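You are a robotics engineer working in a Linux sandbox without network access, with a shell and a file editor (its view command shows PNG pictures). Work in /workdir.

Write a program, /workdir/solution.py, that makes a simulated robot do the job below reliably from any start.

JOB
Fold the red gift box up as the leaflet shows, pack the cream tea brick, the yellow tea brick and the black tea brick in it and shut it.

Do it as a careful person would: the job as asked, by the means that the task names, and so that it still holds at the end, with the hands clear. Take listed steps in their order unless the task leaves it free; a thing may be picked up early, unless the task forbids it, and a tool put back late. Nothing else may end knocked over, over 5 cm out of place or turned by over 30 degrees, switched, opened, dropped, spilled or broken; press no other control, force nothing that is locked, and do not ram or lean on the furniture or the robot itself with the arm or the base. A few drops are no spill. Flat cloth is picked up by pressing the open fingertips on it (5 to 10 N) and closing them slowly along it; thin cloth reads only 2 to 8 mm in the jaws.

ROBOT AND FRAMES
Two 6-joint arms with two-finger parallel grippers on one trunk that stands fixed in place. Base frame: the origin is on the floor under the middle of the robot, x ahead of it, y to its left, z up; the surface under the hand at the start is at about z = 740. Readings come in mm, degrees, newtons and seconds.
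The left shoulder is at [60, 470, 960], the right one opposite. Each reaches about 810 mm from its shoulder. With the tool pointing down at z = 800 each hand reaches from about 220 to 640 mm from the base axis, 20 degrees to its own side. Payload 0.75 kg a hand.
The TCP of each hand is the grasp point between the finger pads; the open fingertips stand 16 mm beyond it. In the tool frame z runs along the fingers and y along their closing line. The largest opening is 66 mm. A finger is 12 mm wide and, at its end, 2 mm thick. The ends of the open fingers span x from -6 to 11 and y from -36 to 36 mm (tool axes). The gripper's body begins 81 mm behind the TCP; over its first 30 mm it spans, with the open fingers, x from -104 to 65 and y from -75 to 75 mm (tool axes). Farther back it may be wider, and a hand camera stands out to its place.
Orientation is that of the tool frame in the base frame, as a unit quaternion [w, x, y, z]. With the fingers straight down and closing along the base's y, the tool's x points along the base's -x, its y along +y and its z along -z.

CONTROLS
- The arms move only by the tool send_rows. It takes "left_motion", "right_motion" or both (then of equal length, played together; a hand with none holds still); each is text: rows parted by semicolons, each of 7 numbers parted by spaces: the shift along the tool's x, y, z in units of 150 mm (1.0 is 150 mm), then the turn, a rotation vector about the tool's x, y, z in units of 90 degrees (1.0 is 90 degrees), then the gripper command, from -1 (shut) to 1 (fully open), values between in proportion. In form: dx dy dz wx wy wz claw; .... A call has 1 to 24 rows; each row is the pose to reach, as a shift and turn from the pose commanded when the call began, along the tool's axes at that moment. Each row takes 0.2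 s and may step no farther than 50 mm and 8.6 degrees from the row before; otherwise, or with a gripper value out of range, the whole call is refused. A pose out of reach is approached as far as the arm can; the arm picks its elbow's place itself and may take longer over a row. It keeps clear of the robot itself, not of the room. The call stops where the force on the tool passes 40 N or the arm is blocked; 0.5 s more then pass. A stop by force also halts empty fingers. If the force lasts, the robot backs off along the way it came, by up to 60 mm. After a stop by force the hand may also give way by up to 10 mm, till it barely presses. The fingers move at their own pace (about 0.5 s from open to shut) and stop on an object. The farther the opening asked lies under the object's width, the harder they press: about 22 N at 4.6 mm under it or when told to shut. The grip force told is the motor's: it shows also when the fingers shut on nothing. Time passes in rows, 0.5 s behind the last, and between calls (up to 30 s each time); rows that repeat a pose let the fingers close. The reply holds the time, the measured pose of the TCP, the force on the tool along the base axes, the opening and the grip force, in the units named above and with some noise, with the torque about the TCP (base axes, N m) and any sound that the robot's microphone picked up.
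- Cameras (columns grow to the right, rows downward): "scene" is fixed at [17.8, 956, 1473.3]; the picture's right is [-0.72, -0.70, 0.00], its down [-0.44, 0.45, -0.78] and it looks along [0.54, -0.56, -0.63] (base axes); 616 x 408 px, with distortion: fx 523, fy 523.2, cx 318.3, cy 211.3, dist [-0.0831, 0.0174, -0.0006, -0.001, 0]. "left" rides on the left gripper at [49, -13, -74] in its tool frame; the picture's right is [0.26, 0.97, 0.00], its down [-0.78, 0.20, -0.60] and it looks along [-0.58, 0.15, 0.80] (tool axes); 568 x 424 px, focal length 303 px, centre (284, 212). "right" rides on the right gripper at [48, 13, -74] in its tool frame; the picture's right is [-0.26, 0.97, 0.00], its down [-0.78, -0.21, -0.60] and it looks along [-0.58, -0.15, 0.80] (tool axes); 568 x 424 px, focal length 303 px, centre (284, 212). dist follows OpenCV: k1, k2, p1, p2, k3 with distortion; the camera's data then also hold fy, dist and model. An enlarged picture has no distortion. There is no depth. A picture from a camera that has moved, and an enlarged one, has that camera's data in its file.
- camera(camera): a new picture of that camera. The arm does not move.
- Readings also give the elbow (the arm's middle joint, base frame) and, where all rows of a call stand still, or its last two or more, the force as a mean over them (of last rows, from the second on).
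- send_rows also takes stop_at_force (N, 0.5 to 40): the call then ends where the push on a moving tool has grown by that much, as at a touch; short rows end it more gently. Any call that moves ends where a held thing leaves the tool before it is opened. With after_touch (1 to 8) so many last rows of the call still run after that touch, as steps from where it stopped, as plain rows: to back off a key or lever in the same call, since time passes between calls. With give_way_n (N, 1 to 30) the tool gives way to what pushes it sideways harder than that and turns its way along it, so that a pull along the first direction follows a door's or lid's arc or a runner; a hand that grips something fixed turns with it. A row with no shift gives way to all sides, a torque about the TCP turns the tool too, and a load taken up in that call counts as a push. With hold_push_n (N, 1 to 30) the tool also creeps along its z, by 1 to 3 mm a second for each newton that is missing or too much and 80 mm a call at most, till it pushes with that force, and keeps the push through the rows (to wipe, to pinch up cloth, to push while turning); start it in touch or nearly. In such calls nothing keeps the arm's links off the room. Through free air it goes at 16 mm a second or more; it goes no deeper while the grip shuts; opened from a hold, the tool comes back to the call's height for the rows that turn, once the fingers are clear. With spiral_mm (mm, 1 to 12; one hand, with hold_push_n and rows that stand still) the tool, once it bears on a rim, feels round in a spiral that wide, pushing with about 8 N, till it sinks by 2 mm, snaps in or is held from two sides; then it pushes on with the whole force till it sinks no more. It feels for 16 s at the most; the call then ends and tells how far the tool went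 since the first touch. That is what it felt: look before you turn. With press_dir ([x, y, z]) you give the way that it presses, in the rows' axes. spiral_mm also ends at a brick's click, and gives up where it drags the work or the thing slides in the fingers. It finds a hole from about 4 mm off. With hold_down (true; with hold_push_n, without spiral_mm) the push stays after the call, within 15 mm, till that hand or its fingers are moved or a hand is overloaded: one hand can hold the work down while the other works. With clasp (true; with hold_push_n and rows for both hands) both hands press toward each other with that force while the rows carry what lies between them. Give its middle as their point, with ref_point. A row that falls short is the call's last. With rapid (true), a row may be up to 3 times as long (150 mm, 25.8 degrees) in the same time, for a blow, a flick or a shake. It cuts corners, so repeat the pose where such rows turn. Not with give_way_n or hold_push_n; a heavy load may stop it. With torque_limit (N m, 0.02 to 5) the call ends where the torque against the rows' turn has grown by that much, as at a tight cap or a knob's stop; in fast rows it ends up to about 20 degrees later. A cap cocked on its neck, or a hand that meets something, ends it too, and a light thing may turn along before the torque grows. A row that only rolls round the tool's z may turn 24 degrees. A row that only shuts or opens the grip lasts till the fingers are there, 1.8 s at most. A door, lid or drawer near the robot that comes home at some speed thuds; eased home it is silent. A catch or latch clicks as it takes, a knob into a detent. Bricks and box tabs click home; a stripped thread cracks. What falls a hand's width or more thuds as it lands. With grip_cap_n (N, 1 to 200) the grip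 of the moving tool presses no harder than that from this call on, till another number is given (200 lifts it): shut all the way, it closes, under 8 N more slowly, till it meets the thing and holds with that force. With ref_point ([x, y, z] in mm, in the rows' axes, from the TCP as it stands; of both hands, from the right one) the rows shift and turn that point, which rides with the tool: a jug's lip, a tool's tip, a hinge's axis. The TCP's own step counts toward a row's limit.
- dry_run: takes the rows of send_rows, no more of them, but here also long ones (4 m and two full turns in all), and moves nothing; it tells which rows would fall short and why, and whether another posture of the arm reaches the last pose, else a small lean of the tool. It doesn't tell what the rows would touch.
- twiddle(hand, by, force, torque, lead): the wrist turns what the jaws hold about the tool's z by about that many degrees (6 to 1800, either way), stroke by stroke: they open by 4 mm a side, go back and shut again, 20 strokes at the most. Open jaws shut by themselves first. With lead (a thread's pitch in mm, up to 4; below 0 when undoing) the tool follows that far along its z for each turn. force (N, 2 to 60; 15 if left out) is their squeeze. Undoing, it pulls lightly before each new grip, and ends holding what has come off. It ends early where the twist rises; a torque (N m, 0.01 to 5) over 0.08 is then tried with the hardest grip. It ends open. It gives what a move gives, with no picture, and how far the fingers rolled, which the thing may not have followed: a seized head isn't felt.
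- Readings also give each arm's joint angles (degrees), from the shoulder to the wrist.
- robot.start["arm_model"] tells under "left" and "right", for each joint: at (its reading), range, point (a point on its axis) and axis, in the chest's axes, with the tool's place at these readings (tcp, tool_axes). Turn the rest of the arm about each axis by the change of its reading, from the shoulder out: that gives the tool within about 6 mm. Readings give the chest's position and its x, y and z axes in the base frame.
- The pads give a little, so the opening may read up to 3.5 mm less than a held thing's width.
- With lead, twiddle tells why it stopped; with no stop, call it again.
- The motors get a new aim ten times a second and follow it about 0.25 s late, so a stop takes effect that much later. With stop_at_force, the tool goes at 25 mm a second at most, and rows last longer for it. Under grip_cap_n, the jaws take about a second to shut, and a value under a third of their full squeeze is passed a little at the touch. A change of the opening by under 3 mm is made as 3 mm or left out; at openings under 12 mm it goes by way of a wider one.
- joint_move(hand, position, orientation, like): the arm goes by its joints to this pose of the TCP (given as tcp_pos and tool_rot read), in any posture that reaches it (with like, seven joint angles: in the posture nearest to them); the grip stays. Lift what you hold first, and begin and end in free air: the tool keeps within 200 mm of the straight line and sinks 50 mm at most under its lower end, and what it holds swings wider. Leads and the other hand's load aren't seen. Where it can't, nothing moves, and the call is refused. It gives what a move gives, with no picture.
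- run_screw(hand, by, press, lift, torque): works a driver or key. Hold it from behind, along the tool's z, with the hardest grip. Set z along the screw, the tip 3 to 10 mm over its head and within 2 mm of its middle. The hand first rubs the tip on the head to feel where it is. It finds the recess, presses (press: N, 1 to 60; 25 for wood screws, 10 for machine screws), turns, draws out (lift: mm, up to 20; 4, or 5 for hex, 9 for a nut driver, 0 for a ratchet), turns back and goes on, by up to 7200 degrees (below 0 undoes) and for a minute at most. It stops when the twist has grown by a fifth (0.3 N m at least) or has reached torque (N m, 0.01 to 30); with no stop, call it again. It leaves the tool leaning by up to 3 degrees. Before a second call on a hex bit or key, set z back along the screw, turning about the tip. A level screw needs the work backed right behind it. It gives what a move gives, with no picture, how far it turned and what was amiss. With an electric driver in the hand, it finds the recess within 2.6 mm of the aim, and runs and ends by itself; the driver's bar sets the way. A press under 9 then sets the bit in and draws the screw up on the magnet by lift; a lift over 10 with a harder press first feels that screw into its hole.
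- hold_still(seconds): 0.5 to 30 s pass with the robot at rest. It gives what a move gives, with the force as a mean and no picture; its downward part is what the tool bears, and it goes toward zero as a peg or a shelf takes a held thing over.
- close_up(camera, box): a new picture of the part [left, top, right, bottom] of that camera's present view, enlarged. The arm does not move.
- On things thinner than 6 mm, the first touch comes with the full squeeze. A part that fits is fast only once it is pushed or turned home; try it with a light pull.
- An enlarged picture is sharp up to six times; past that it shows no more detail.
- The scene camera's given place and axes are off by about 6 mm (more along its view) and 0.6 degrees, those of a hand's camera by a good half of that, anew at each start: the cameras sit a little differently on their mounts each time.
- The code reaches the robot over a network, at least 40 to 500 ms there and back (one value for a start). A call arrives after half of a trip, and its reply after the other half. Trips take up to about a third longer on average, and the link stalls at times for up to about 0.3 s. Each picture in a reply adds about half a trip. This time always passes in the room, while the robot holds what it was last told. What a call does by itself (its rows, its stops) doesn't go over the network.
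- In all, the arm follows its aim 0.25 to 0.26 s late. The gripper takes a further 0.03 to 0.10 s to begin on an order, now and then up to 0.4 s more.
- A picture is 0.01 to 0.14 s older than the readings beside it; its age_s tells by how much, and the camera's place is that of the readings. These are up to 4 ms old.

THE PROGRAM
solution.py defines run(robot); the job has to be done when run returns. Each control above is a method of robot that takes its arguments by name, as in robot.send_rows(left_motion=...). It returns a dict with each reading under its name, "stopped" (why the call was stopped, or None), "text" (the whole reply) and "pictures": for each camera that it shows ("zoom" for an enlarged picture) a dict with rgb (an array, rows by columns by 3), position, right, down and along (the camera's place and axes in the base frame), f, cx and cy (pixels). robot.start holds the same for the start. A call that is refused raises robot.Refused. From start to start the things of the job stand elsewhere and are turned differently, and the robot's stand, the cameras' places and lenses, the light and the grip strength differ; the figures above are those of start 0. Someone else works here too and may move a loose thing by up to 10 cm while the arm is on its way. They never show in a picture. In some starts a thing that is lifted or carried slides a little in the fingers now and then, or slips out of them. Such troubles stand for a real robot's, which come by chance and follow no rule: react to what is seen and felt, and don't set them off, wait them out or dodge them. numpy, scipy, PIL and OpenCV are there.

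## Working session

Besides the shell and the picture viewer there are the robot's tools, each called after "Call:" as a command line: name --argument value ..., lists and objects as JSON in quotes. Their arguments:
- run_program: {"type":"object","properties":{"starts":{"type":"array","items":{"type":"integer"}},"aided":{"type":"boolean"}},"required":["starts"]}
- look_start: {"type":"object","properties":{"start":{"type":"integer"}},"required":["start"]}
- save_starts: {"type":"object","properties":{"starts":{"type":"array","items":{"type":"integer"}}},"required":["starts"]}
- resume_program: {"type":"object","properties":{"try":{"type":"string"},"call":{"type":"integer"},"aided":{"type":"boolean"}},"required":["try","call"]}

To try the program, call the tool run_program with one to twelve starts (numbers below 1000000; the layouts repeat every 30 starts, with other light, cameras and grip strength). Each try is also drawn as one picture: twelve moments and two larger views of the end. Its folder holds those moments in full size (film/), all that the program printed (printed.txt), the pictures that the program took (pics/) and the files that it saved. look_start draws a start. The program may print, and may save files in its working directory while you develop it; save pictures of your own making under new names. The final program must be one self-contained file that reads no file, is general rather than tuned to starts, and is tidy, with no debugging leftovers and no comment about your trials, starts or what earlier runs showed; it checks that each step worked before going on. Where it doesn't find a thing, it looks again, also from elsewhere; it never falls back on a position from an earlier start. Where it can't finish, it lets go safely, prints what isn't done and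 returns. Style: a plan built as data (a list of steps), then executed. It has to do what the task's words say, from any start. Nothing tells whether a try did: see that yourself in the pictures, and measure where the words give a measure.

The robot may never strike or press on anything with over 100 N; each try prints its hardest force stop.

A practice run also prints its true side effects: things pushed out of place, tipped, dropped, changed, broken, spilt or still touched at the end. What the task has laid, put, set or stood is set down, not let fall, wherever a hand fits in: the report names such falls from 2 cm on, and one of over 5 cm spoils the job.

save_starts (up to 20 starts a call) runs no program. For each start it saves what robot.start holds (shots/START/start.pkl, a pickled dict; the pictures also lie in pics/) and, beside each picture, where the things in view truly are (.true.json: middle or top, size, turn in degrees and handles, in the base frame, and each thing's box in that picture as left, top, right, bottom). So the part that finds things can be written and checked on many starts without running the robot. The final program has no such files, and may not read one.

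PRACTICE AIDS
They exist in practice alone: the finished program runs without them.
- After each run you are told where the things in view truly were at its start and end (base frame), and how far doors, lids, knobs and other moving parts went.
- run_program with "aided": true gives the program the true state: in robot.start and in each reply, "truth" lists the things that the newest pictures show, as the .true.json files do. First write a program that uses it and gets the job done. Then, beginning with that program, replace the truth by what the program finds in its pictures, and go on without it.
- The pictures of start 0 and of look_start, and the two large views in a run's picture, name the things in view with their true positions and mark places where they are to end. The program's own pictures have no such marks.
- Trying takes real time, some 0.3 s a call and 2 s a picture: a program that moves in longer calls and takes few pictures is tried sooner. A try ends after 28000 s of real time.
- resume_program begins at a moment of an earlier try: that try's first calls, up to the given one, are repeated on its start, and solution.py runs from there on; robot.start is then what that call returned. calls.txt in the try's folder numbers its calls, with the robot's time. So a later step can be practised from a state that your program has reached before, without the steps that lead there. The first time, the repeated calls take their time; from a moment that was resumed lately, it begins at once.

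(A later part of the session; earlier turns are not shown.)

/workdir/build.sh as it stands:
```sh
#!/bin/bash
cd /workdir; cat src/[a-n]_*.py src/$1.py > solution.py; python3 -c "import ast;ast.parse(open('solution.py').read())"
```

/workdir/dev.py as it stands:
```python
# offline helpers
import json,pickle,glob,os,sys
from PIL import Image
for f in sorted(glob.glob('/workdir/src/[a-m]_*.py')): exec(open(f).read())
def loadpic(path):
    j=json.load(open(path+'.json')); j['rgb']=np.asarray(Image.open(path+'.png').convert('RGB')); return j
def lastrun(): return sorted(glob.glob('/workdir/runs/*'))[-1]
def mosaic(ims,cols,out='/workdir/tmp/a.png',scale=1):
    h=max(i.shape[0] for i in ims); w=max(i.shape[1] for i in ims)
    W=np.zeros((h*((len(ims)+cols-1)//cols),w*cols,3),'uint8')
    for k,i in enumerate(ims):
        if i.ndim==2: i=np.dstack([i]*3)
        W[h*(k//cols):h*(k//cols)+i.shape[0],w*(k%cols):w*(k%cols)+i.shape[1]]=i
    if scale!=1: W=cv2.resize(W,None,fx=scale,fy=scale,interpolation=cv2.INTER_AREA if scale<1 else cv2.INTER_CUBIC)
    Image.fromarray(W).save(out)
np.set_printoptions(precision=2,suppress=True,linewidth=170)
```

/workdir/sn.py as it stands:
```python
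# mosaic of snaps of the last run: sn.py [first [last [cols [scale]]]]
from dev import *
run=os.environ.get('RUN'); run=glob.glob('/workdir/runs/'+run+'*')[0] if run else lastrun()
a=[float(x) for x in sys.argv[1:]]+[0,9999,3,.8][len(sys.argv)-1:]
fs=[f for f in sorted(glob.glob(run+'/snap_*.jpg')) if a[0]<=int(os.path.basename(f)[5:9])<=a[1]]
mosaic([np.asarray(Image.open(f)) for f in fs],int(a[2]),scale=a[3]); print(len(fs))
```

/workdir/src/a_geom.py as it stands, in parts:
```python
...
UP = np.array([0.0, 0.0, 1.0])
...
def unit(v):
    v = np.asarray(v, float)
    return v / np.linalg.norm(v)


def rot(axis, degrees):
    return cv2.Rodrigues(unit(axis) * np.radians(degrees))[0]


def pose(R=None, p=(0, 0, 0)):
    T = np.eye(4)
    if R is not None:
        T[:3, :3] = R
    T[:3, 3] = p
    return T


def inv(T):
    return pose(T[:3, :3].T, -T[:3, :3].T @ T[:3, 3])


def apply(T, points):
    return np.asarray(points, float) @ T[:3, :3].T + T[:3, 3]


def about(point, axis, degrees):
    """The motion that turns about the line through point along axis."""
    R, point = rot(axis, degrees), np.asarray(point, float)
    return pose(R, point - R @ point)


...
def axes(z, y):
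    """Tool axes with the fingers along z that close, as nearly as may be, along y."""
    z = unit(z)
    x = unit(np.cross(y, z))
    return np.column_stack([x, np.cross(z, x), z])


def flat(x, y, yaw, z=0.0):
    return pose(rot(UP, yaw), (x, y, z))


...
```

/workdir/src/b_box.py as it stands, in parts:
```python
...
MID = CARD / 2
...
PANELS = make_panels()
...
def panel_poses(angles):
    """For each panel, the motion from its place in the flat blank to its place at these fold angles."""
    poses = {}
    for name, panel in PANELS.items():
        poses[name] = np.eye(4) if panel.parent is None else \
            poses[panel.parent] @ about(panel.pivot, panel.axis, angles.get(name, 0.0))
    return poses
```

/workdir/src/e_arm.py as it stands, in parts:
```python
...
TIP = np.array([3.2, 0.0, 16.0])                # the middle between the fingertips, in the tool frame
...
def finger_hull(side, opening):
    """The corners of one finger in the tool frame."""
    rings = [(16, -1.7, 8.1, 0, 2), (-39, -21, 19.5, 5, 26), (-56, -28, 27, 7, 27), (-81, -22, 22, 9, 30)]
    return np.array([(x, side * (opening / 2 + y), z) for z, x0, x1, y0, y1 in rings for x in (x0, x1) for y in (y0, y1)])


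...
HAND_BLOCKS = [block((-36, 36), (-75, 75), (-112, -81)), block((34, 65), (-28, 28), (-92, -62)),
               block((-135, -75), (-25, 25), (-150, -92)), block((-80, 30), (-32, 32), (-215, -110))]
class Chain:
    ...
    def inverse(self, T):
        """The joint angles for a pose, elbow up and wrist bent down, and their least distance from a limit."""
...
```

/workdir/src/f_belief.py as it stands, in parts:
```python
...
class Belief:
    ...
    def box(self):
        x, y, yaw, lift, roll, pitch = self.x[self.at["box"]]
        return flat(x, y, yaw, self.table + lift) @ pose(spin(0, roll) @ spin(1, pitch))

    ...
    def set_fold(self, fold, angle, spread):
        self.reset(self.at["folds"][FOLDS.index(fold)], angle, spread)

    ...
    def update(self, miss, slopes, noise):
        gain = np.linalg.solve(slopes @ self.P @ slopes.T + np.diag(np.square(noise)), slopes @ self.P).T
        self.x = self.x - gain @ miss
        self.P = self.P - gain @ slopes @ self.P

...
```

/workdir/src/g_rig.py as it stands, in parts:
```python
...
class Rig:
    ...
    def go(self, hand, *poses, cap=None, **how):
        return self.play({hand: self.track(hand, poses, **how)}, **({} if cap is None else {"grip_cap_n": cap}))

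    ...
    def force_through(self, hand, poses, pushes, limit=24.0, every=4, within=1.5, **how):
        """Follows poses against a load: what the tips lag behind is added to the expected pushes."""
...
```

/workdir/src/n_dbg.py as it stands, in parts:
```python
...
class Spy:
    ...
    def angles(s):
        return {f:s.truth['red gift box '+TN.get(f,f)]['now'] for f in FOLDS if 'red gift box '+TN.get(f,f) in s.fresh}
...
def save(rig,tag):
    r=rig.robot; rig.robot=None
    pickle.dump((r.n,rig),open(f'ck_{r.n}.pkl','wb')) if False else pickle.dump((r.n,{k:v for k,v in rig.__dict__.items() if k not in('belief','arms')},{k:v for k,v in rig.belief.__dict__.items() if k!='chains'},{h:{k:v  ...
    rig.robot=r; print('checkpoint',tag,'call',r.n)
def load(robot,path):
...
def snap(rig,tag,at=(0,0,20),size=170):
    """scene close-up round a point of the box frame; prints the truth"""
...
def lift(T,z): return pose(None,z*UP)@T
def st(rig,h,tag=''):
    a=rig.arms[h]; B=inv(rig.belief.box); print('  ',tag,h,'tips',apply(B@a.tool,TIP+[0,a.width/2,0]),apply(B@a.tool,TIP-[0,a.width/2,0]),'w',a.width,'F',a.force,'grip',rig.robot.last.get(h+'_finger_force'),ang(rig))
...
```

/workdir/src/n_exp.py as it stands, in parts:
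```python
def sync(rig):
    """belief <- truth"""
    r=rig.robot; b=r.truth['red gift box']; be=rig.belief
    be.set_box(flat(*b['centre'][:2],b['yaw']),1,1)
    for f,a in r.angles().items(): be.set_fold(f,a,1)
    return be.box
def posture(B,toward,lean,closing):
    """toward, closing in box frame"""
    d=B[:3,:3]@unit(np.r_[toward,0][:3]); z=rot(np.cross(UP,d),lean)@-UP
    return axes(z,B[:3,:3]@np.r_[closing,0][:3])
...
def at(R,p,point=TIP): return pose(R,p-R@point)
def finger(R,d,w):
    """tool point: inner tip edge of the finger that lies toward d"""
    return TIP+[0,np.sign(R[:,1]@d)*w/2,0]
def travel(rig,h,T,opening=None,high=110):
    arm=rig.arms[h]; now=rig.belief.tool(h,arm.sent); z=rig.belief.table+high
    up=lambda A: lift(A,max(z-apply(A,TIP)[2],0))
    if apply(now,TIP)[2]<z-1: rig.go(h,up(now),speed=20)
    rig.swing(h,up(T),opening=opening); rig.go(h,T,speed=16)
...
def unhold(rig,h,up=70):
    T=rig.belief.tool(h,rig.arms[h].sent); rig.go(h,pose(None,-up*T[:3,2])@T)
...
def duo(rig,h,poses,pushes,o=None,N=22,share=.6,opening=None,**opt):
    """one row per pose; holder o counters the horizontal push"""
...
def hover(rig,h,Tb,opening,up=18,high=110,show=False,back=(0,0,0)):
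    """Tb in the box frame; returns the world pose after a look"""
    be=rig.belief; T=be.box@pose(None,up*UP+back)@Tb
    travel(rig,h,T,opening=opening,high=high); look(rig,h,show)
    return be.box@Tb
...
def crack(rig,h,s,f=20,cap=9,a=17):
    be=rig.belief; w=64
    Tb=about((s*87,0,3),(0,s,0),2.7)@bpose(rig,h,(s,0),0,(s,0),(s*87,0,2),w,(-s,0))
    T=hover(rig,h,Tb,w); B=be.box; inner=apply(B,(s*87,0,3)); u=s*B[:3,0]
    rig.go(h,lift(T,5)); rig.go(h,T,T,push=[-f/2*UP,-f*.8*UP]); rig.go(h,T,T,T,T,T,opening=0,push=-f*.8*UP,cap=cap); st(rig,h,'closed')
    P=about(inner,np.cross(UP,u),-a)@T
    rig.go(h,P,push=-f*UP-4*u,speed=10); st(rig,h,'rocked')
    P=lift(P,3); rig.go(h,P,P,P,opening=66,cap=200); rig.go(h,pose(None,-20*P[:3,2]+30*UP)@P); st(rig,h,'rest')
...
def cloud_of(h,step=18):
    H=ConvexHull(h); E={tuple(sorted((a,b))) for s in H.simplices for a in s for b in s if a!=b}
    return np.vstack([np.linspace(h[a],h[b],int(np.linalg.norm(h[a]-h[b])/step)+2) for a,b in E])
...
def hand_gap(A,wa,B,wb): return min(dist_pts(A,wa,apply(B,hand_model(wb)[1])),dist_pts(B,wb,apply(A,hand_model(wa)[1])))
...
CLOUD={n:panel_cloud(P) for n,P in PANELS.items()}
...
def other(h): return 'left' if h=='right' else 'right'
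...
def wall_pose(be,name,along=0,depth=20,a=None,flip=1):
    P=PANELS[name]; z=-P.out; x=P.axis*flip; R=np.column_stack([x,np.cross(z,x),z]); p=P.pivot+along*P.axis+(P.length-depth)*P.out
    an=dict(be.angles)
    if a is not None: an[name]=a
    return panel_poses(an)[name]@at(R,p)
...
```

View /workdir/tmp/a.png

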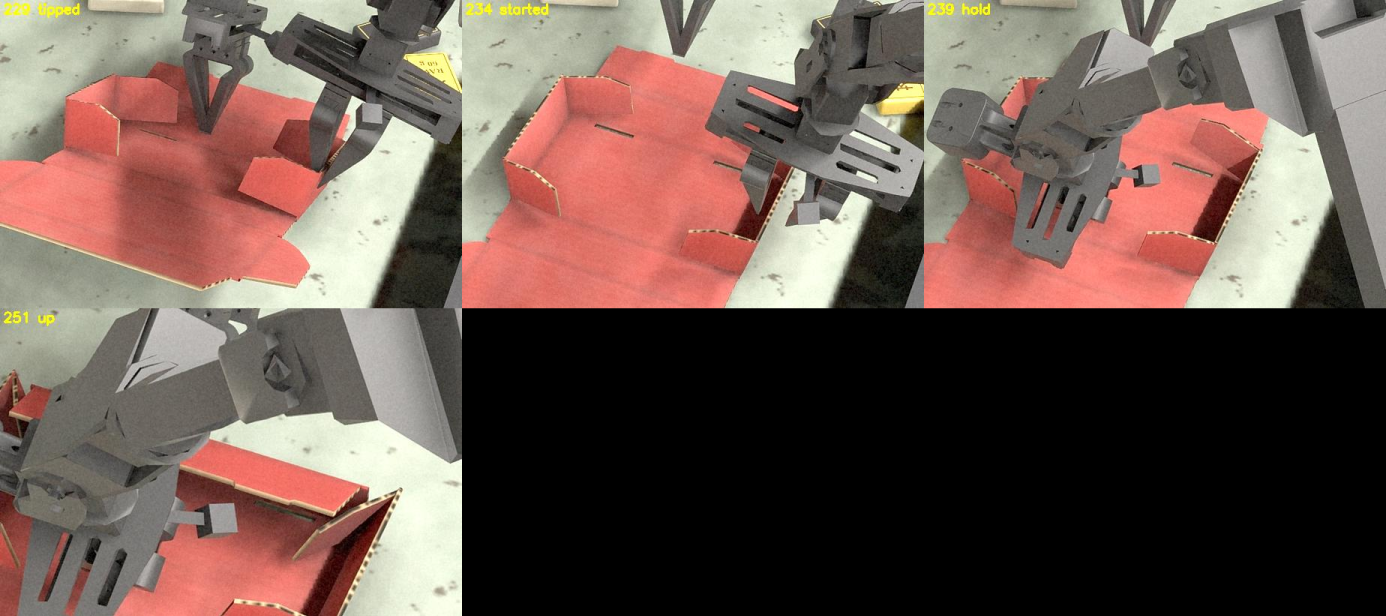

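```bash
cd /workdir
cat > dv.py <<'EOF'
from dev import *
exec(open('/workdir/src/n_dbg.py').read()); exec(open('/workdir/src/n_exp.py').read())
class FakeR:
    start={}; Refused=Exception
def offline(path): return load(FakeR(),path)
EOF
python3 - <<'EOF'
from dv import *
rig=offline('029_start12/ck_239.pkl'); be=rig.belief; ch=rig.arms['right'].chain; print(ch.range.T)
for yc in (60,0,-40):
  B=flat(400,yc,0,740)
  for flip in (1,-1):
    out=[]
    for fr,inn in ((55,0),(35,50),(15,90),(5,115),(5,130)):
        be.set_fold('front',fr,1); be.set_fold('inner',inn,1); be.set_fold('top',0,1)
        T=B@wall_pose(be,'inner',0,depth=25,flip=flip); q,r=ch.inverse(T)
        H=B@at(posture(np.eye(4),(0,1),35,(0,1)),np.array([0,30,3.]))
        H2=B@at(posture(np.eye(4),(0,1),35,(-1,0)),np.array([0,30,3.]))
        out.append((fr+inn,round(r),round(q[4]),round(q[5]),round(hand_gap(T,3,H,0)),round(hand_gap(T,3,H2,0))))
    print(yc,flip,out)
EOF
```

```text
[[-175. -104.    2. -175. -105. -175.]
 [ 175.   70.  178.  175.  126.  175.]]
60 1 [(55, 28, 36, 6, 99, 92), (85, 24, 63, 48, 61, 59), (105, 6, 91, 55, 22, 31), (120, -40, 114, 54, 20, 2), (135, -84, 124, 52, -25, -8)]
60 -1 [(55, 0, 35, -175, 99, 92), (85, 25, 62, -131, 61, 59), (105, 8, 90, -124, 22, 31), (120, -37, 114, -126, 20, 2), (135, -80, 124, -127, -25, -8)]
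0 1 [(55, 28, 36, -6, 99, 92), (85, 33, 56, 43, 61, 59), (105, 20, 78, 54, 22, 31), (120, 5, 99, 55, 20, 2), (135, -33, 123, 50, -25, -8)]
0 -1 [(55, 1, 35, 174, 99, 92), (85, 33, 55, -137, 61, 59), (105, 21, 77, -126, 22, 31), (120, 6, 98, -124, 20, 2), (135, -29, 123, -130, -25, -8)]
-40 1 [(55, 29, 37, -13, 99, 92), (85, 37, 52, 39, 61, 59), (105, 26, 72, 52, 22, 31), (120, 14, 89, 56, 20, 2), (135, -3, 112, 53, -25, -8)]
-40 -1 [(55, 8, 36, 167, 99, 92), (85, 34, 51, -141, 61, 59), (105, 27, 71, -127, 22, 31), (120, 15, 89, -123, 20, 2), (135, -1, 110, -126, -25, -8)]
```

```bash
cd /workdir && cat >> src/n_exp.py <<'EOF'
BOXES=np.array([[(b.min(0)+b.max(0))/2,(b.max(0)-b.min(0))/2] for b in HAND_BLOCKS])
def sdf_hand(q,w):
    """q (...,3) in the tool frame"""
    d=np.abs(q[...,None,:]-BOXES[:,0])-BOXES[:,1]; body=(np.linalg.norm(np.maximum(d,0),axis=-1)+np.minimum(d.max(-1),0)).min(-1)
    up=np.clip(16-q[...,2],0,97); y=np.abs(q[...,1])-w/2
    f=np.stack([np.maximum(-1.7-np.minimum(.35*up,26)-q[...,0],q[...,0]-8.1-np.minimum(.21*up,19))*.95,np.maximum(.09*up-y,(y-2-np.minimum(.43*up,26))*.92),np.maximum(q[...,2]-16,-81-q[...,2])],-1)
    return np.minimum(body,np.linalg.norm(np.maximum(f,0),axis=-1)+np.minimum(f.max(-1),0))
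_cc={}
def coarse(w):
    w=round(w/4)*4
    if w not in _cc: _cc[w]=np.unique((np.vstack([cloud_of(h,30) for h in [finger_hull(1,w),finger_hull(-1,w)]+HAND_BLOCKS])/6).round(0),axis=0)*6
    return _cc[w]
def box_cloud(angles,skip=(),step=3):
    ps=panel_poses(angles); return np.vstack([apply(ps[n],c[::step]) for n,c in CLOUD.items() if n not in skip])
def hold_pose(spot,az,lean,roll):
    """box frame; the hand leans toward azimuth az; roll 0: it closes along the lean"""
    d=np.array([np.cos(np.radians(az)),np.sin(np.radians(az)),0]); R=rot(np.cross(UP,d),lean)@axes(-UP,rot(UP,roll)@d)
    return at(R,np.array(spot,float))
def find_hold(ch,B,spots,work,clouds,azs=range(0,360,20),leans=(15,25,35,42),verbose=True):
    """work: [(box-frame pose, opening)] of the other hand; clouds: box points to keep clear of"""
    W=np.vstack([apply(T,coarse(w)) for T,w in work]); W=np.unique((W/8).round(),axis=0)*8; out=[]; hard=np.vstack(HAND_BLOCKS)
    for spot in spots:
        for az in azs:
            for lean in leans:
                for roll in range(0,360,45):
                    T=hold_pose(spot,az,lean,roll); room=ch.inverse(B@T)[1]
                    if room<6: continue
                    low=apply(T,hard)[:,2].min()
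                    if low<22: continue
                    Ti=inv(T); g=sdf_hand(apply(Ti,W),0).min(); b=sdf_hand(apply(Ti,clouds),0).min() if g>0 else 0
                    out.append((min(g,45)+min(b,14)*2.5+min(room,20)*.7-lean*.25+min(low,35)*.3,spot,az,lean,roll,round(g),round(b),round(room),round(low)))
    out.sort(key=lambda x:-x[0])
    if verbose: print('hold',out[0][1:])
    return out
def hold2(rig,h,spot,az,lean,roll,f=22,high=110):
    T=rig.belief.box@hold_pose(spot,az,lean,roll); travel(rig,h,lift(T,8),opening=0,high=high); rig.go(h,T,T,push=[-f/2*UP,-f*UP])
def two_tips(u,o,i,flip):
    """box-frame pose and opening with the outer fingertip at (v,z)=o and the inner one at i"""
    d=np.r_[0,np.subtract(i,o)]; y=unit(d); z=np.cross([-1,0,0],y); R=axes(z,y*flip)
    return at(R,np.r_[u,np.add(o,i)/2]),np.linalg.norm(d)
def crimp_path(u,flip,r=27):
    lean=np.radians(40); wide=62*np.array([np.cos(lean),np.sin(lean)]); out=[]
    def outer(a,r): p=apply(panel_poses({'front':a})['front'],(0,-61.5-r,0)); return np.array([p[1],max(p[2],1.5)])
    raise_=[(outer(a,43),outer(a,43)+wide) for a in np.arange(0,90.1,6)]
    def inner(top,inn): return apply(panel_poses({'front':90,'top':top,'inner':inn})['inner'],(0,-113.3-r,0))[1:]
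    crimp=[]
    for top,inn,zo in ((0,55,43),(0,70,43),(0,85,43),(0,100,41),(0,115,38),(0,130,34),(0,142,31),(10,142,28),(25,137,25),(45,127,23),(62,118,23)):
        i=inner(top,inn); crimp.append((np.array([-63,min(zo,i[1])]),i))
    return [two_tips(u,o,i,flip) for o,i in raise_],[two_tips(u,o,i,flip) for o,i in crimp]
EOF
python3 - <<'EOF'
from dv import *
import time
rig=offline('029_start12/ck_239.pkl'); be=rig.belief; ch=rig.arms['right'].chain; cl=rig.arms['left'].chain
an=dict(be.angles); an.update(front=0,top=0,inner=0)
for yc in (60,20):
  B=flat(400,yc,0,740)
  for u in (0,30):
   for flip in (1,-1):
    a,c=crimp_path(u,flip); print(yc,u,flip,[round(ch.inverse(B@T)[1]) for T,w in (a+c)[::3]],[round(w) for T,w in c])
    if min(ch.inverse(B@T)[1] for T,w in a+c)>5:
        t=time.time(); find_hold(cl,B,[(uu,v,3) for uu in (-40,0,40) for v in (10,30)],(a+c)[::2],box_cloud(an,('floor',)),azs=range(60,181,20)); print(time.time()-t)
EOF
```

```text
60 0 1 [24, 25, 26, 26, 27, 27, 25, 15, 16] [35, 34, 32, 30, 27, 23, 19, 17, 14, 12, 9]
hold ((0, 30, 3), 80, 42, 180, 19, 12, 26, 25)
1.514967441558838
60 0 -1 [5, 2, -1, -5, -1, 2, 26, 16, 17] [35, 34, 32, 30, 27, 23, 19, 17, 14, 12, 9]
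60 30 1 [23, 25, 26, 26, 25, 24, 21, 9, 11] [35, 34, 32, 30, 27, 23, 19, 17, 14, 12, 9]
60 30 -1 [1, -1, -5, -2, 2, 5, 22, 10, 12] [35, 34, 32, 30, 27, 23, 19, 17, 14, 12, 9]
20 0 1 [25, 26, 26, 27, 27, 27, 30, 22, 23] [35, 34, 32, 30, 27, 23, 19, 17, 14, 12, 9]
hold ((0, 30, 3), 80, 42, 180, 19, 12, 20, 25)
1.534804105758667
20 0 -1 [14, 11, 7, 4, 0, -4, 20, 23, 24] [35, 34, 32, 30, 27, 23, 19, 17, 14, 12, 9]
20 30 1 [27, 28, 29, 30, 30, 29, 26, 18, 19] [35, 34, 32, 30, 27, 23, 19, 17, 14, 12, 9]
hold ((-40, 10, 3), 180, 25, 90, 14, 17, 25, 42)
1.608567476272583
20 30 -1 [9, 7, 4, 0, -3, -4, 20, 19, 20] [35, 34, 32, 30, 27, 23, 19, 17, 14, 12, 9]
```

```bash
cd /workdir && cat >> src/n_exp.py <<'EOF'
def sweep_poses(angles,name,along,r,lean,w,flip,turn=0):
    P=PANELS[name]; F=panel_poses(angles)[P.parent]; piv=apply(F,P.pivot+along*P.axis); ax=F[:3,:3]@P.axis; out=F[:3,:3]@P.out; n=F[:3,2]
    R=posture(np.eye(4),rot(UP,turn)@P.out,lean,P.out*flip); pt=finger(R,P.out,w)
    def arc(a,dr=0):
        p=piv+rot(ax,a)@((r+dr)*out-MID*n); p[2]=max(p[2],1.5); return at(R,p,pt)
    return arc,(lambda a: rot(ax,a)@n)
def pick_flip(rig,h,f):
    """f(flip) -> box-frame poses"""
    B=rig.belief.box; ch=rig.arms[h].chain
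    return max((1,-1),key=lambda s: min(min(ch.inverse(B@T)[1] for T in f(s)),20)-abs(ch.inverse(B@f(s)[0])[0][5])/20)
def sweep2(rig,h,name,top,r,along=0,lean=35,w=20,M=250,holder=None,back=True,begin=0):
    be=rig.belief; P=PANELS[name]; a0=be.angles[name]; an=dict(be.angles)
    flip=pick_flip(rig,h,lambda s:[sweep_poses(an,name,along,r,lean,w,s)[0](a) for a in (0,top)])
    arc,nrm=sweep_poses(an,name,along,r,lean,w,flip)
    if holder:
        o=other(h); spots,f=holder
        c=find_hold(rig.arms[o].chain,be.box,spots,[(arc(a),w) for a in np.linspace(begin,top,6)],box_cloud(an,('floor','front','back','lid')))[0]
        hold2(rig,o,*c[1:5],f=f)
    T=hover(rig,h,arc(begin,P.length-r+9),w); B=be.box; rig.go(h,T); rig.go(h,B@arc(begin),speed=6); st(rig,h,'under')
    s=np.r_[np.arange(begin+5,top,5.),top]
    f=rig.force_through(h,[B@arc(a) for a in s],[B[:3,:3]@nrm(a)*M/r*np.clip((a-a0)/(13+.7*a0),0,1) for a in s],every=6,speed=8); st(rig,h,'top %s'%f)
    if back:
        s=np.arange(top,.58*(top-13)-12,-10)
        rig.go(h,*[B@arc(a) for a in s],push=[f*max(1-2*j/len(s),0) for j in range(len(s))],speed=12); rig.go(h,B@pose(None,20*P.out+40*UP)@arc(s[-1]),speed=16); st(rig,h,'rest')
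def tip2(rig,h,name,along,presses,pre=12):
    be=rig.belief; ch=rig.arms[h].chain; o=other(h); first=True
    C=PANELS[presses[0][0]]
    def T0(f):
        T=wall_pose(be,name,along,flip=f,depth=18); return about(apply(T,TIP),C.axis,pre)@T
    f=pick_flip(rig,h,lambda f:[T0(f),about(C.pivot,C.axis,-30)@T0(f)]); Tb=T0(f)
    T=hover(rig,h,Tb,26,up=32); rig.go(h,T); rig.go(h,T,T,opening=0,cap=200); B=be.box
    for crease,a,spot,az in presses:
        C=PANELS[crease]; M=lambda s: about(C.pivot,C.axis,-a*s)
        c=find_hold(rig.arms[o].chain,B,[spot],[(M(s)@Tb,4) for s in (0,.5,1)],np.vstack([apply(M(s),box_cloud(be.angles,('front','top','inner') if az<0 else ('back','lid','flap'))) for s in (0,1)]),azs=[az-30,az,az+30])[0]
        hold2(rig,o,*c[1:5],f=18,high=110 if first else 12); first=False
        rig.go(h,B@M(.5)@Tb,B@M(1)@Tb,push=[2*UP,3*UP]); st(rig,h,'tipped')
        rig.go(h,B@M(.5)@Tb,T); unhold(rig,o,14)
    unhold(rig,o,50); rig.go(h,T,T,opening=22); rig.go(h,pose(None,-40*T[:3,2])@T); st(rig,h,'rest')
EOF
cat > src/x_2.py <<'EOF'
def run(robot):
    rig=load(robot,'028_start12/ck_215.pkl'); be=rig.belief
    snap(rig,'pre',(0,0,0),200); B=sync(rig); unhold(rig,'left',90)
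    tip2(rig,'left','left side',-35 if PANELS['left side'].axis[1]<0 else 35,[('front',30,(20,-76,1),-90),('inner',34,(20,-124,1),-90)]); snap(rig,'started',(0,-60,0),200); sync(rig)
    be.set_fold('front',0,1)
    sweep2(rig,'right','inner',125,35,along=0,holder=([(u,-76,1) for u in (-20,0,20)],20)); snap(rig,'kink',(0,-60,0),150); unhold(rig,'left',20); snap(rig,'kink',(0,-60,0),150); sync(rig)
    save(rig,'kinked')
EOF
./build.sh x_2
```

```text
(no output)
```

Call:
resume_program --try "028_start12" --call 215 --aided true

```text
start 12: the program ran to its end; ended at 433 s after 45 calls; force stops 0; side effects: none; picture: runs/030_start12/film.png
truly, at the start (base frame, mm): red gift box middle [406.0, 112.0, 741.0], turned 31.0 degrees; tea brick middle [551.0, -61.0, 749.0], turned 58.0 degrees; red gift box inside top [405.0, 113.0, 743.0], turned 31.0 degrees; tea brick middle [279.0, -153.0, 749.0], turned 10.0 degrees; tea brick middle [368.0, -188.0, 749.0], turned 105.0 degrees; red gift box back wall middle [363.0, 185.0, 741.0], turned to -0.0 degrees (shut 90.0, open 0.0); red gift box left back ear middle [257.0, 121.0, 741.0], turned to 0.0 degrees (shut 90.0, open 0.0); red gift box left side middle [299.0, 49.0, 741.0], turned to 0.0 degrees (shut 90.0, open 0.0); red gift box lid middle [323.0, 253.0, 741.0], turned to -0.0 degrees (shut 90.0, open 0.0); red gift box left lid wing middle [224.0, 197.0, 741.0], turned to 0.0 degrees (shut 90.0, open 0.0); red gift box left front ear middle [343.0, -26.0, 741.0], turned to -0.0 degrees (shut 90.0, open 0.0); red gift box front wall middle [449.0, 39.0, 741.0], turned to -0.0 degrees (shut 90.0, open 0.0); red gift box lid flap middle [285.0, 317.0, 741.0], turned to 0.0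 degrees (shut 90.0, open 0.0); red gift box right back ear middle [470.0, 247.0, 741.0], turned to 0.0 degrees (shut 90.0, open 0.0); red gift box right lid wing middle [419.0, 313.0, 741.0], turned to 0.0 degrees (shut 90.0, open 0.0); red gift box wall top middle [462.0, 17.0, 741.0], turned to -0.0 degrees (shut 90.0, open 0.0)
truly, at the end (base frame, mm): red gift box middle [410.0, 70.0, 742.0], turned 2.0 degrees; tea brick middle [573.0, -171.0, 749.0], turned 110.0 degrees; red gift box inside top [410.0, 71.0, 743.0], turned 2.0 degrees; tea brick middle [256.0, -159.0, 749.0], turned 30.0 degrees; tea brick middle [307.0, -217.0, 749.0], turned 138.0 degrees; red gift box front wall middle [414.0, -14.0, 744.0], turned to 6.1 degrees (shut 90.0, open 0.0); red gift box right front ear middle [491.0, 7.0, 768.0], turned to 75.8 degrees (shut 90.0, open 0.0); red gift box wall top middle [415.0, -40.0, 747.0], turned to 0.5 degrees (shut 90.0, open 0.0); red gift box inner wall middle [415.0, -65.0, 750.0], turned to 2.4 degrees (shut 90.0, open 0.0); red gift box left front ear middle [334.0, 1.0, 769.0], turned to 75.9 degrees (shut 90.0, open 0.0); red gift box right side middle [515.0, 74.0, 764.0], turned to 80.8 degrees (shut 90.0, open 0.0); red gift box right back ear middle [489.0, 137.0, 768.0], turned to 76.1 degrees (shut 90.0, open 0.0); red gift box left side middle [304.0, 66.0, 764.0], turned to 77.8 degrees (shut 90.0, open 0.0); red gift box back wall middle [407.0, 154.0, 742.0], turned to -0.5 degrees (shut 90.0, open 0.0); red gift box left back ear middle [326.0, 130.0, 769.0], turned to 77.0 degrees (shut 90.0, open 0.0); red gift box lid middle [404.0, 233.0, 742.0], turned to 0.3 degrees (shut 90.0, open 0.0)
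truly, parts that move: red gift box back wall turns from 90 (shut) to 0 (open) degrees: -0 at the start, -0.6 to 0.4 on the way, -0.5 at the end; red gift box left back ear turns from 90 (shut) to 0 (open) degrees: 0 at the start, 0 to 77 on the way, 77 at the end; red gift box left side turns from 90 (shut) to 0 (open) degrees: 0 at the start, 0 to 78.2 on the way, 77.8 at the end; red gift box lid turns from 90 (shut) to 0 (open) degrees: -0 at the start, -0 to 0.3 on the way, 0.3 at the end; red gift box left lid wing turns from 90 (shut) to 0 (open) degrees: 0 at the start, 0 to 0.1 on the way, 0.1 at the end; red gift box left front ear turns from 90 (shut) to 0 (open) degrees: -0 at the start, -0 to 76.5 on the way, 75.9 at the end; red gift box front wall turns from 90 (shut) to 0 (open) degrees: -0 at the start, -0.3 to 30 on the way, 6.1 at the end; red gift box lid flap turns from 90 (shut) to 0 (open) degrees: 0 at the start, 0 to 0 on the way, 0 at the end
[216 360s] pre box [410, 60, 741] 0 tilt 0 rs=80 rfe=76 rbe=76 ls=78 lfe=76 lbe=77
   look left 62 96 shift [-0.1 -2.   0.5]
hold ((20, -76, 1), -90, 25, 180, 47, 12, 19, 57)
   tipped left tips [-104.2   10.2   72.8] [-106.    10.4   72.4] w 1.8 F [-4.1 14.9 -0.2] grip 33.3 | t30 front=30.0 top=0.4 inner=0.3 back=-0.2 rs=80.8 rfe=76.0 rbe=76.2 ls=77.0 lfe=76.0 lbe=77.0
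hold ((20, -124, 1), -120, 15, 135, 52, 23, 25, 74)
   tipped left tips [-103.7   -3.3  103.6] [-105.4   -3.2  103.2] w 1.8 F [-3.9 15.6 -3.1] grip 33.1 | t36 front=6.5 top=12.8 inner=16.3 back=-0.3 rs=80.8 rfe=75.9 rbe=76.2 ls=77.1 lfe=76.0 lbe=77.0
   rest left tips [-104.7   43.7   67.4] [-126.1   42.9   63.1] w 21.9 F [ 5.  -7.6 -6.1] grip 0.2 | t0 front=6.1 top=-1.1 inner=1.0 back=-0.2 lid=0.3 rs=80.8 rfe=75.9 ls=77.8 lfe=75.9 lbe=77.0
[239 401s] started box [411, 66, 742] 3 tilt 0 front=6 top=-1 inner=1 rs=80 rfe=75 ls=77 lfe=75 lbe=77
hold ((20, -76, 1), 100, 35, 0, 6, 16, 18, 37)
   look right 40 45 shift [ 1.6 -0.3 -0.5]
   under right tips [   1.8 -138.4   12.7] [   1.8 -155.7    0.8] w 21.0 F [-17.3 -23.5  14.4] grip 3.0 | t3 front=2.6 inner=0.9 back=-0.6 lid=0.2 rs=80.8 rfe=75.8 rbe=76.2 ls=77.8 lfe=75.9 lbe=77.0
   top [3.1 1.1 0.3] right tips [  0.8 -77.6  41.9] [  0.9 -94.1  30.5] w 20.1 F [-9.8 -9.2  2.9] grip 0.1 | t3 front=2.6 top=0.5 inner=2.4 back=-0.6 lid=0.2 rs=80.8 rfe=75.8 rbe=76.1 ls=77.8 lfe=75.9 lbe=77.0
   rest right tips [  -0.2 -136.6   80.9] [  -0.1 -153.    69.3] w 20.1 F [10.4  7.4 -6. ] grip 0.0 | t3 front=2.6 top=0.5 inner=2.4 back=-0.6 lid=0.2 rs=80.8 rfe=75.8 rbe=76.1 ls=77.8 lfe=75.9 lbe=77.0
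[258 431s] kink box [414, 65, 744] 3 tilt 3 front=2 inner=2 back=0 rs=80 rfe=75 rbe=76 ls=77 lfe=75 lbe=77
[260 432s] kink box [410, 70, 742] 2 tilt 0 front=6 inner=2 rs=80 rfe=75 rbe=76 ls=77 lfe=75 lbe=77
checkpoint kinked call 260
```

```bash
cd /workdir && cat >> src/n_exp.py <<'EOF'
def kink_poses(along,flip,r=34,lean=38,w=16):
    R=posture(np.eye(4),(0,-1),lean,(0,flip)); pt=finger(R,np.array([0,-1.,0]),w)
    def arc(a,dr=0):
        top=a/2 if a<26 else min(a-13,47) if a<60 else 47+(a-60)*.42
        M=panel_poses({'top':top,'inner':a-top})['inner']; p=apply(M,(along,-113.3-r-dr,0)); p[2]=max(p[2],1.5); return at(R,p,pt),M[:3,2]
    return arc
def kink(rig,h,top=135,along=22):
    be=rig.belief; o=other(h); w=16; an=dict(be.angles)
    flip=pick_flip(rig,h,lambda s:[kink_poses(along,s)(a)[0] for a in (0,top)]); arc=kink_poses(along,flip)
    T=hover(rig,h,arc(0,22)[0],w); B=be.box; rig.go(h,T); rig.go(h,B@arc(0,1)[0],speed=6); st(rig,h,'under')
    c=find_hold(rig.arms[o].chain,B,[(u,-73,1) for u in (-25,-10)],[(arc(a)[0],w) for a in np.linspace(0,top,6)],box_cloud(an,('floor','front','top','back','lid')),azs=range(60,150,15))[0]
    hold2(rig,o,*c[1:5],f=20); st(rig,h,'held')
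    s=np.r_[np.arange(5,top,5.),top]
    for part in np.array_split(s,4):
        duo(rig,h,[B@arc(a)[0] for a in part],[B[:3,:3]@arc(a)[1]*(5+a/25) for a in part],o,20); st(rig,h,part[-1])
    snap(rig,'kinked',(0,-90,20),110)
    s=np.arange(top,45,-10); duo(rig,h,[B@arc(a)[0] for a in s],np.zeros(3),o,20); rig.go(h,B@pose(None,(0,-25,20))@arc(s[-1])[0]); unhold(rig,o,30); st(rig,h,'rest')
def crimp_path(u,flip,top0,inn0,r=27):
    lean=np.radians(40); wide=62*np.array([np.cos(lean),np.sin(lean)])
    def outer(a,r): p=apply(panel_poses({'front':a})['front'],(0,-61.5-r,0)); return np.array([p[1],max(p[2],1.5)])
    raise_=[(outer(a,42),outer(a,42)+wide) for a in np.arange(0,90.1,6)]
    crimp=[]
    for total in np.r_[np.arange(top0+inn0-15,175,9),180]:
        s=(total-top0-inn0)/(180-top0-inn0); top=top0+(72-top0)*s
        i=apply(panel_poses({'front':90,'top':top,'inner':total-top})['inner'],(0,-113.3-r,0))[1:]
        crimp.append((np.array([-63,np.interp(total,[100,150,180],[43,31,i[1]])]),i))
    return [two_tips(u,o,i,flip) for o,i in raise_],[two_tips(u,o,i,flip) for o,i in crimp]
def crimp(rig,h):
    be=rig.belief; o=other(h); an=dict(be.angles); t0,i0=an['top'],an['inner']
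    flip=pick_flip(rig,h,lambda s:[T for p in crimp_path(0,s,t0,i0) for T,w in p[::3]]); a,c=crimp_path(0,flip,t0,i0)
    print([(round(np.degrees(np.arccos(-T[2,2]))),round(w),round(rig.arms[h].chain.inverse(be.box@T)[1])) for T,w in c])
    k=find_hold(rig.arms[o].chain,be.box,[(uu,v,1) for uu in (-40,0,40) for v in (15,30)],(a+c)[::2],box_cloud(an,('floor',)),azs=range(60,181,20))[0]
    hold2(rig,o,*k[1:5],f=24)
    T=hover(rig,h,pose(None,(0,-28,0))@a[0][0],62); B=be.box; v=B[:3,1]; rig.go(h,T); rig.go(h,B@a[0][0],speed=6); st(rig,h,'under')
    duo(rig,h,[B@T for T,w in a[1:]],[rot(B[:3,0],-6*j)@UP*(4+j*.25) for j in range(1,len(a))],o,24); st(rig,h,'raised'); snap(rig,'raised',(0,-60,20),110)
    rig.go(h,B@c[0][0],opening=c[0][1],push=7*v); st(rig,h,'over'); save(rig,'over')
    for part in np.array_split(np.arange(1,len(c)),4):
        duo(rig,h,[B@c[j][0] for j in part],[7*v-6*UP for j in part],o,24,opening=[c[j][1] for j in part]); st(rig,h,'crimp')
    T=B@c[-1][0]; rig.go(h,T,T,opening=0,push=3*v); st(rig,h,'shut'); snap(rig,'shut',(0,-60,20),110); save(rig,'shut')
EOF
cat > src/x_2.py <<'EOF'
def run(robot):
    rig=load(robot,'028_start12/ck_215.pkl'); be=rig.belief
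    snap(rig,'pre',(0,0,0),200); B=sync(rig); unhold(rig,'left',90)
    tip2(rig,'left','left side',-35 if PANELS['left side'].axis[1]<0 else 35,[('front',32,(20,-76,1),-90)]); snap(rig,'started',(0,-60,0),200); sync(rig)
    kink(rig,'right'); snap(rig,'kink',(0,-60,0),150); sync(rig)
    save(rig,'kinked')
    crimp(rig,'right')
EOF
./build.sh x_2
```

```text
(no output)
```

Call:
resume_program --try "028_start12" --call 215 --aided true

```text
start 12: the program crashed; ended at 449 s after 53 calls; force stops 1, the hardest at 40 N; side effects: brick box is still touched; picture: runs/031_start12/film.png
truly, at the start (base frame, mm): red gift box middle [406.0, 112.0, 741.0], turned 31.0 degrees; tea brick middle [551.0, -61.0, 749.0], turned 58.0 degrees; red gift box inside top [405.0, 113.0, 743.0], turned 31.0 degrees; tea brick middle [279.0, -153.0, 749.0], turned 10.0 degrees; tea brick middle [368.0, -188.0, 749.0], turned 105.0 degrees; red gift box back wall middle [363.0, 185.0, 741.0], turned to -0.0 degrees (shut 90.0, open 0.0); red gift box left back ear middle [257.0, 121.0, 741.0], turned to 0.0 degrees (shut 90.0, open 0.0); red gift box left side middle [299.0, 49.0, 741.0], turned to 0.0 degrees (shut 90.0, open 0.0); red gift box lid middle [323.0, 253.0, 741.0], turned to -0.0 degrees (shut 90.0, open 0.0); red gift box left lid wing middle [224.0, 197.0, 741.0], turned to 0.0 degrees (shut 90.0, open 0.0); red gift box left front ear middle [343.0, -26.0, 741.0], turned to -0.0 degrees (shut 90.0, open 0.0); red gift box front wall middle [449.0, 39.0, 741.0], turned to -0.0 degrees (shut 90.0, open 0.0); red gift box lid flap middle [285.0, 317.0, 741.0], turned to 0.0 degrees (shut 90.0, open 0.0); red gift box right back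 ear middle [470.0, 247.0, 741.0], turned to 0.0 degrees (shut 90.0, open 0.0); red gift box right lid wing middle [419.0, 313.0, 741.0], turned to 0.0 degrees (shut 90.0, open 0.0); red gift box wall top middle [462.0, 17.0, 741.0], turned to -0.0 degrees (shut 90.0, open 0.0)
truly, at the end (base frame, mm): red gift box middle [412.0, 88.0, 741.0], turned 3.0 degrees; tea brick middle [573.0, -171.0, 749.0], turned 110.0 degrees; red gift box inside top [412.0, 89.0, 743.0], turned 3.0 degrees; tea brick middle [256.0, -159.0, 749.0], turned 30.0 degrees; tea brick middle [307.0, -217.0, 749.0], turned 138.0 degrees; red gift box back wall middle [408.0, 172.0, 741.0], turned to -0.0 degrees (shut 90.0, open 0.0); red gift box front wall middle [416.0, 4.0, 744.0], turned to 6.0 degrees (shut 90.0, open 0.0); red gift box left back ear middle [327.0, 147.0, 769.0], turned to 76.9 degrees (shut 90.0, open 0.0); red gift box right back ear middle [489.0, 156.0, 768.0], turned to 76.1 degrees (shut 90.0, open 0.0); red gift box left front ear middle [336.0, 19.0, 769.0], turned to 76.0 degrees (shut 90.0, open 0.0); red gift box wall top middle [418.0, -22.0, 747.0], turned to -0.9 degrees (shut 90.0, open 0.0); red gift box right front ear middle [493.0, 27.0, 768.0], turned to 75.9 degrees (shut 90.0, open 0.0); red gift box inner wall middle [419.0, -47.0, 749.0], turned to -0.3 degrees (shut 90.0, open 0.0); red gift box left side middle [306.0, 82.0, 764.0], turned to 78.0 degrees (shut 90.0, open 0.0); red gift box right side middle [517.0, 93.0, 764.0], turned to 80.8 degrees (shut 90.0, open 0.0); red gift box lid middle [404.0, 251.0, 742.0], turned to 0.0 degrees (shut 90.0, open 0.0)
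truly, parts that move: red gift box back wall turns from 90 (shut) to 0 (open) degrees: -0 at the start, -0.8 to 0.3 on the way, -0 at the end; red gift box left back ear turns from 90 (shut) to 0 (open) degrees: 0 at the start, 0 to 77 on the way, 76.9 at the end; red gift box left side turns from 90 (shut) to 0 (open) degrees: 0 at the start, 0 to 78.2 on the way, 78 at the end; red gift box lid turns from 90 (shut) to 0 (open) degrees: -0 at the start, -0 to 0.4 on the way, 0 at the end; red gift box left lid wing turns from 90 (shut) to 0 (open) degrees: 0 at the start, 0 to 0.1 on the way, 0.1 at the end; red gift box left front ear turns from 90 (shut) to 0 (open) degrees: -0 at the start, -0 to 76.5 on the way, 76 at the end; red gift box front wall turns from 90 (shut) to 0 (open) degrees: -0 at the start, -0 to 32 on the way, 6 at the end; red gift box lid flap turns from 90 (shut) to 0 (open) degrees: 0 at the start, 0 to 0 on the way, 0 at the end
(2, 29, -32), (6, 26, -41), (9, 23, -49), (12, 20, -59), (13, 16, -58), (8, 12, -42), (0, 9, -17)]
hold ((0, 30, 1), 80, 42, 180, 0, 10, 28, 23)
   look right 67 101 shift [-0.7 -0.4  0. ]
   under right tips [  3.9 -63.   42.3] [   3.5 -111.1    2.5] w 62.4 F [-18.4 -25.5  16. ] grip 2.2 | t0 top=-0.2 inner=0.6 rs=80.8 rfe=75.9 rbe=76.1 ls=78.0 lfe=76.0 lbe=76.9
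   raised right tips [ -5.3 -10.   85.8] [ -4.6 -56.7  45.9] w 61.5 F [-11.7 -12.2   2.2] grip 0.1 | t0 front=6.5 top=-0.2 inner=0.6 rs=80.8 rfe=75.9 rbe=76.1 ls=78.0 lfe=76.0 lbe=76.9
[265 441s] raised box [412, 88, 741] 3 tilt 0 front=6 inner=0 rs=80 rfe=75 rbe=76 ls=78 lfe=76 lbe=76
   [266] ['stopped in row 20 (right hand): the force on the tool passed its limit at 40 N (the readings are from after the stop); the commanded pose is now the measured one']
   over right tips [  7.4 -63.9 112.2] [  7.9 -57.6  75.2] w 37.5 F [ 8.4  6.7 -3. ] grip 0.2 | t0 front=0.2 top=-0.6 inner=0.3 rs=80.8 rfe=75.9 rbe=76.1 ls=78.0 lfe=76.0 lbe=76.9
checkpoint over call 266
   crimp right tips [ -4.6 -38.1  80.6] [ -3.9 -57.4  48.5] w 37.5 F [-1.7 -2.3 -5.7] grip 0.1 | t0 front=6.0 top=-0.9 inner=-0.3 rs=80.8 rfe=75.9 rbe=76.1 ls=78.0 lfe=76.0 lbe=76.9
   crimp right tips [ -5.2 -25.2  57.1] [ -4.8 -58.5  47.9] w 34.5 F [-13.7 -17.9   1.5] grip 0.1 | t0 front=6.0 top=-0.9 inner=-0.3 rs=80.8 rfe=75.9 rbe=76.1 ls=78.0 lfe=76.0 lbe=76.9
Traceback (most recent call last):
  File "solution.py", line 1142, in run
    crimp(rig,'right')
    ~~~~~^^^^^^^^^^^^^
  File "solution.py", line 1134, in crimp
    duo(rig,h,[B@c[j][0] for j in part],[7*v-6*UP for j in part],o,24,opening=[c[j][1] for j in part]); st(rig,h,'crimp')
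    ~~~^^^^^^^^^^^^^^^^^^^^^^^^^^^^^^^^^^^^^^^^^^^^^^^^^^^^^^^^^^^^^^^^^^^^^^^^^^^^^^^^^^^^^^^^^^^^^^^
  File "solution.py", line 894, in duo
    tr={h:rig.track(h,poses,opening=opening,push=pushes,speed=999)}
          ~~~~~~~~~^^^^^^^^^^^^^^^^^^^^^^^^^^^^^^^^^^^^^^^^^^^^^^^
  File "solution.py", line 692, in track
    readings += [arm.reading_for(T) for T in part]
                 ~~~~~~~~~~~~~~~^^^
  File "solution.py", line 612, in reading_for
    raise Trouble(f"the {self.hand} hand does not reach {np.round(T[:3, 3])}")
<run_path>.Trouble: the right hand does not reach [414.  40. 797.]
```

```bash
cd /workdir && head -24 runs/031_start12/printed.txt | cut -c1-175 | sed 's/rs=.*//' ; python3 sn.py 225 265 3 .7
```

```text
[216 360s] pre box [410, 60, 741] 0 tilt 0 
   look left 62 98 shift [-0.2 -1.7  0.5]
hold ((20, -76, 1), -90, 25, 180, 48, 12, 19, 57)
   tipped left tips [-104.3    7.1   75. ] [-106.1    7.2   74.6] w 1.8 F [-3.9 14.4 -0.5] grip 33.2 | t32 front=32.0 top=0.4 inner=0.3 back=-0.2 
   rest left tips [-105.4   43.7   68.4] [-126.9   42.7   63.9] w 21.9 F [ 5.1 -8.3 -5.4] grip 0.1 | t0 front=7.3 top=0.4 inner=0.3 
[233 388s] started box [411, 65, 742] 2 tilt 0 front=7 
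   look right 53 93 shift [ 0.2 -0.9 -1.3]
   under right tips [  20.6 -135.1   10.2] [  20.6 -147.6    0.4] w 15.9 F [-9.3 -7.9  6.3] grip 0.1 | t0 front=5.8 top=-0.6 inner=-0.3 
hold ((-25, -73, 1), 90, 35, 0, 17, 13, 21, 37)
   held right tips [  21.3 -133.7   10.1] [  21.5 -146.2    0.3] w 15.9 F [-4.7 -4.   3.7] grip 0.0 | t3 front=3.4 top=0.2 inner=0.2 back=-0.8 
   35.0 right tips [  22.7 -123.9   39.4] [  22.9 -136.3   29.5] w 15.9 F [-2.7 -1.1 -6.8] grip 0.0 | t3 front=3.4 top=0.2 inner=0.2 back=-0.8 
   70.0 right tips [  18.3 -104.3   54.9] [  18.5 -116.7   44.9] w 15.9 F [-6.  -5.4  2.9] grip 0.0 | t3 front=3.4 top=0.2 inner=0.2 back=-0.8 
   105.0 right tips [ 15.6 -83.1  49.9] [ 15.7 -95.6  40.1] w 15.9 F [-10.3 -10.    3. ] grip 0.1 | t3 front=3.4 top=0.2 inner=0.2 back=-0.8 
   135.0 right tips [ 13.7 -70.6  33.8] [ 13.8 -83.2  24.1] w 15.9 F [-10.2  -9.5   4.8] grip 0.0 | t3 front=3.4 top=0.2 inner=0.2 back=-0.8 
[248 412s] kinked box [409, 87, 745] 3 tilt 3 front=3 back=0 
   rest right tips [  21.2 -143.4   62.9] [  21.3 -155.9   53.1] w 15.9 F [ 9.4  6.8 -6.3] grip 0.1 | t0 front=7.5 top=0.2 inner=0.2 back=-0.4 lid=0.4 
[252 417s] kink box [409, 88, 742] 2 tilt 0 front=7 
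checkpoint kinked call 252
[(102, 37, 1), (94, 37, 6), (87, 37, 10), (80, 38, 14), (73, 38, 17), (66, 37, 20), (59, 37, 22), (52, 37, 23), (44, 37, 23), (37, 36, 22), (30, 35, 20), (23, 35, 17), (15, 34
hold ((0, 30, 1), 80, 42, 180, 0, 10, 28, 23)
   look right 67 101 shift [-0.7 -0.4  0. ]
   under right tips [  3.9 -63.   42.3] [   3.5 -111.1    2.5] w 62.4 F [-18.4 -25.5  16. ] grip 2.2 | t0 top=-0.2 inner=0.6 
   raised right tips [ -5.3 -10.   85.8] [ -4.6 -56.7  45.9] w 61.5 F [-11.7 -12.2   2.2] grip 0.1 | t0 front=6.5 top=-0.2 inner=0.6 
[265 441s] raised box [412, 88, 741] 3 tilt 0 front=6 inner=0 
4
```

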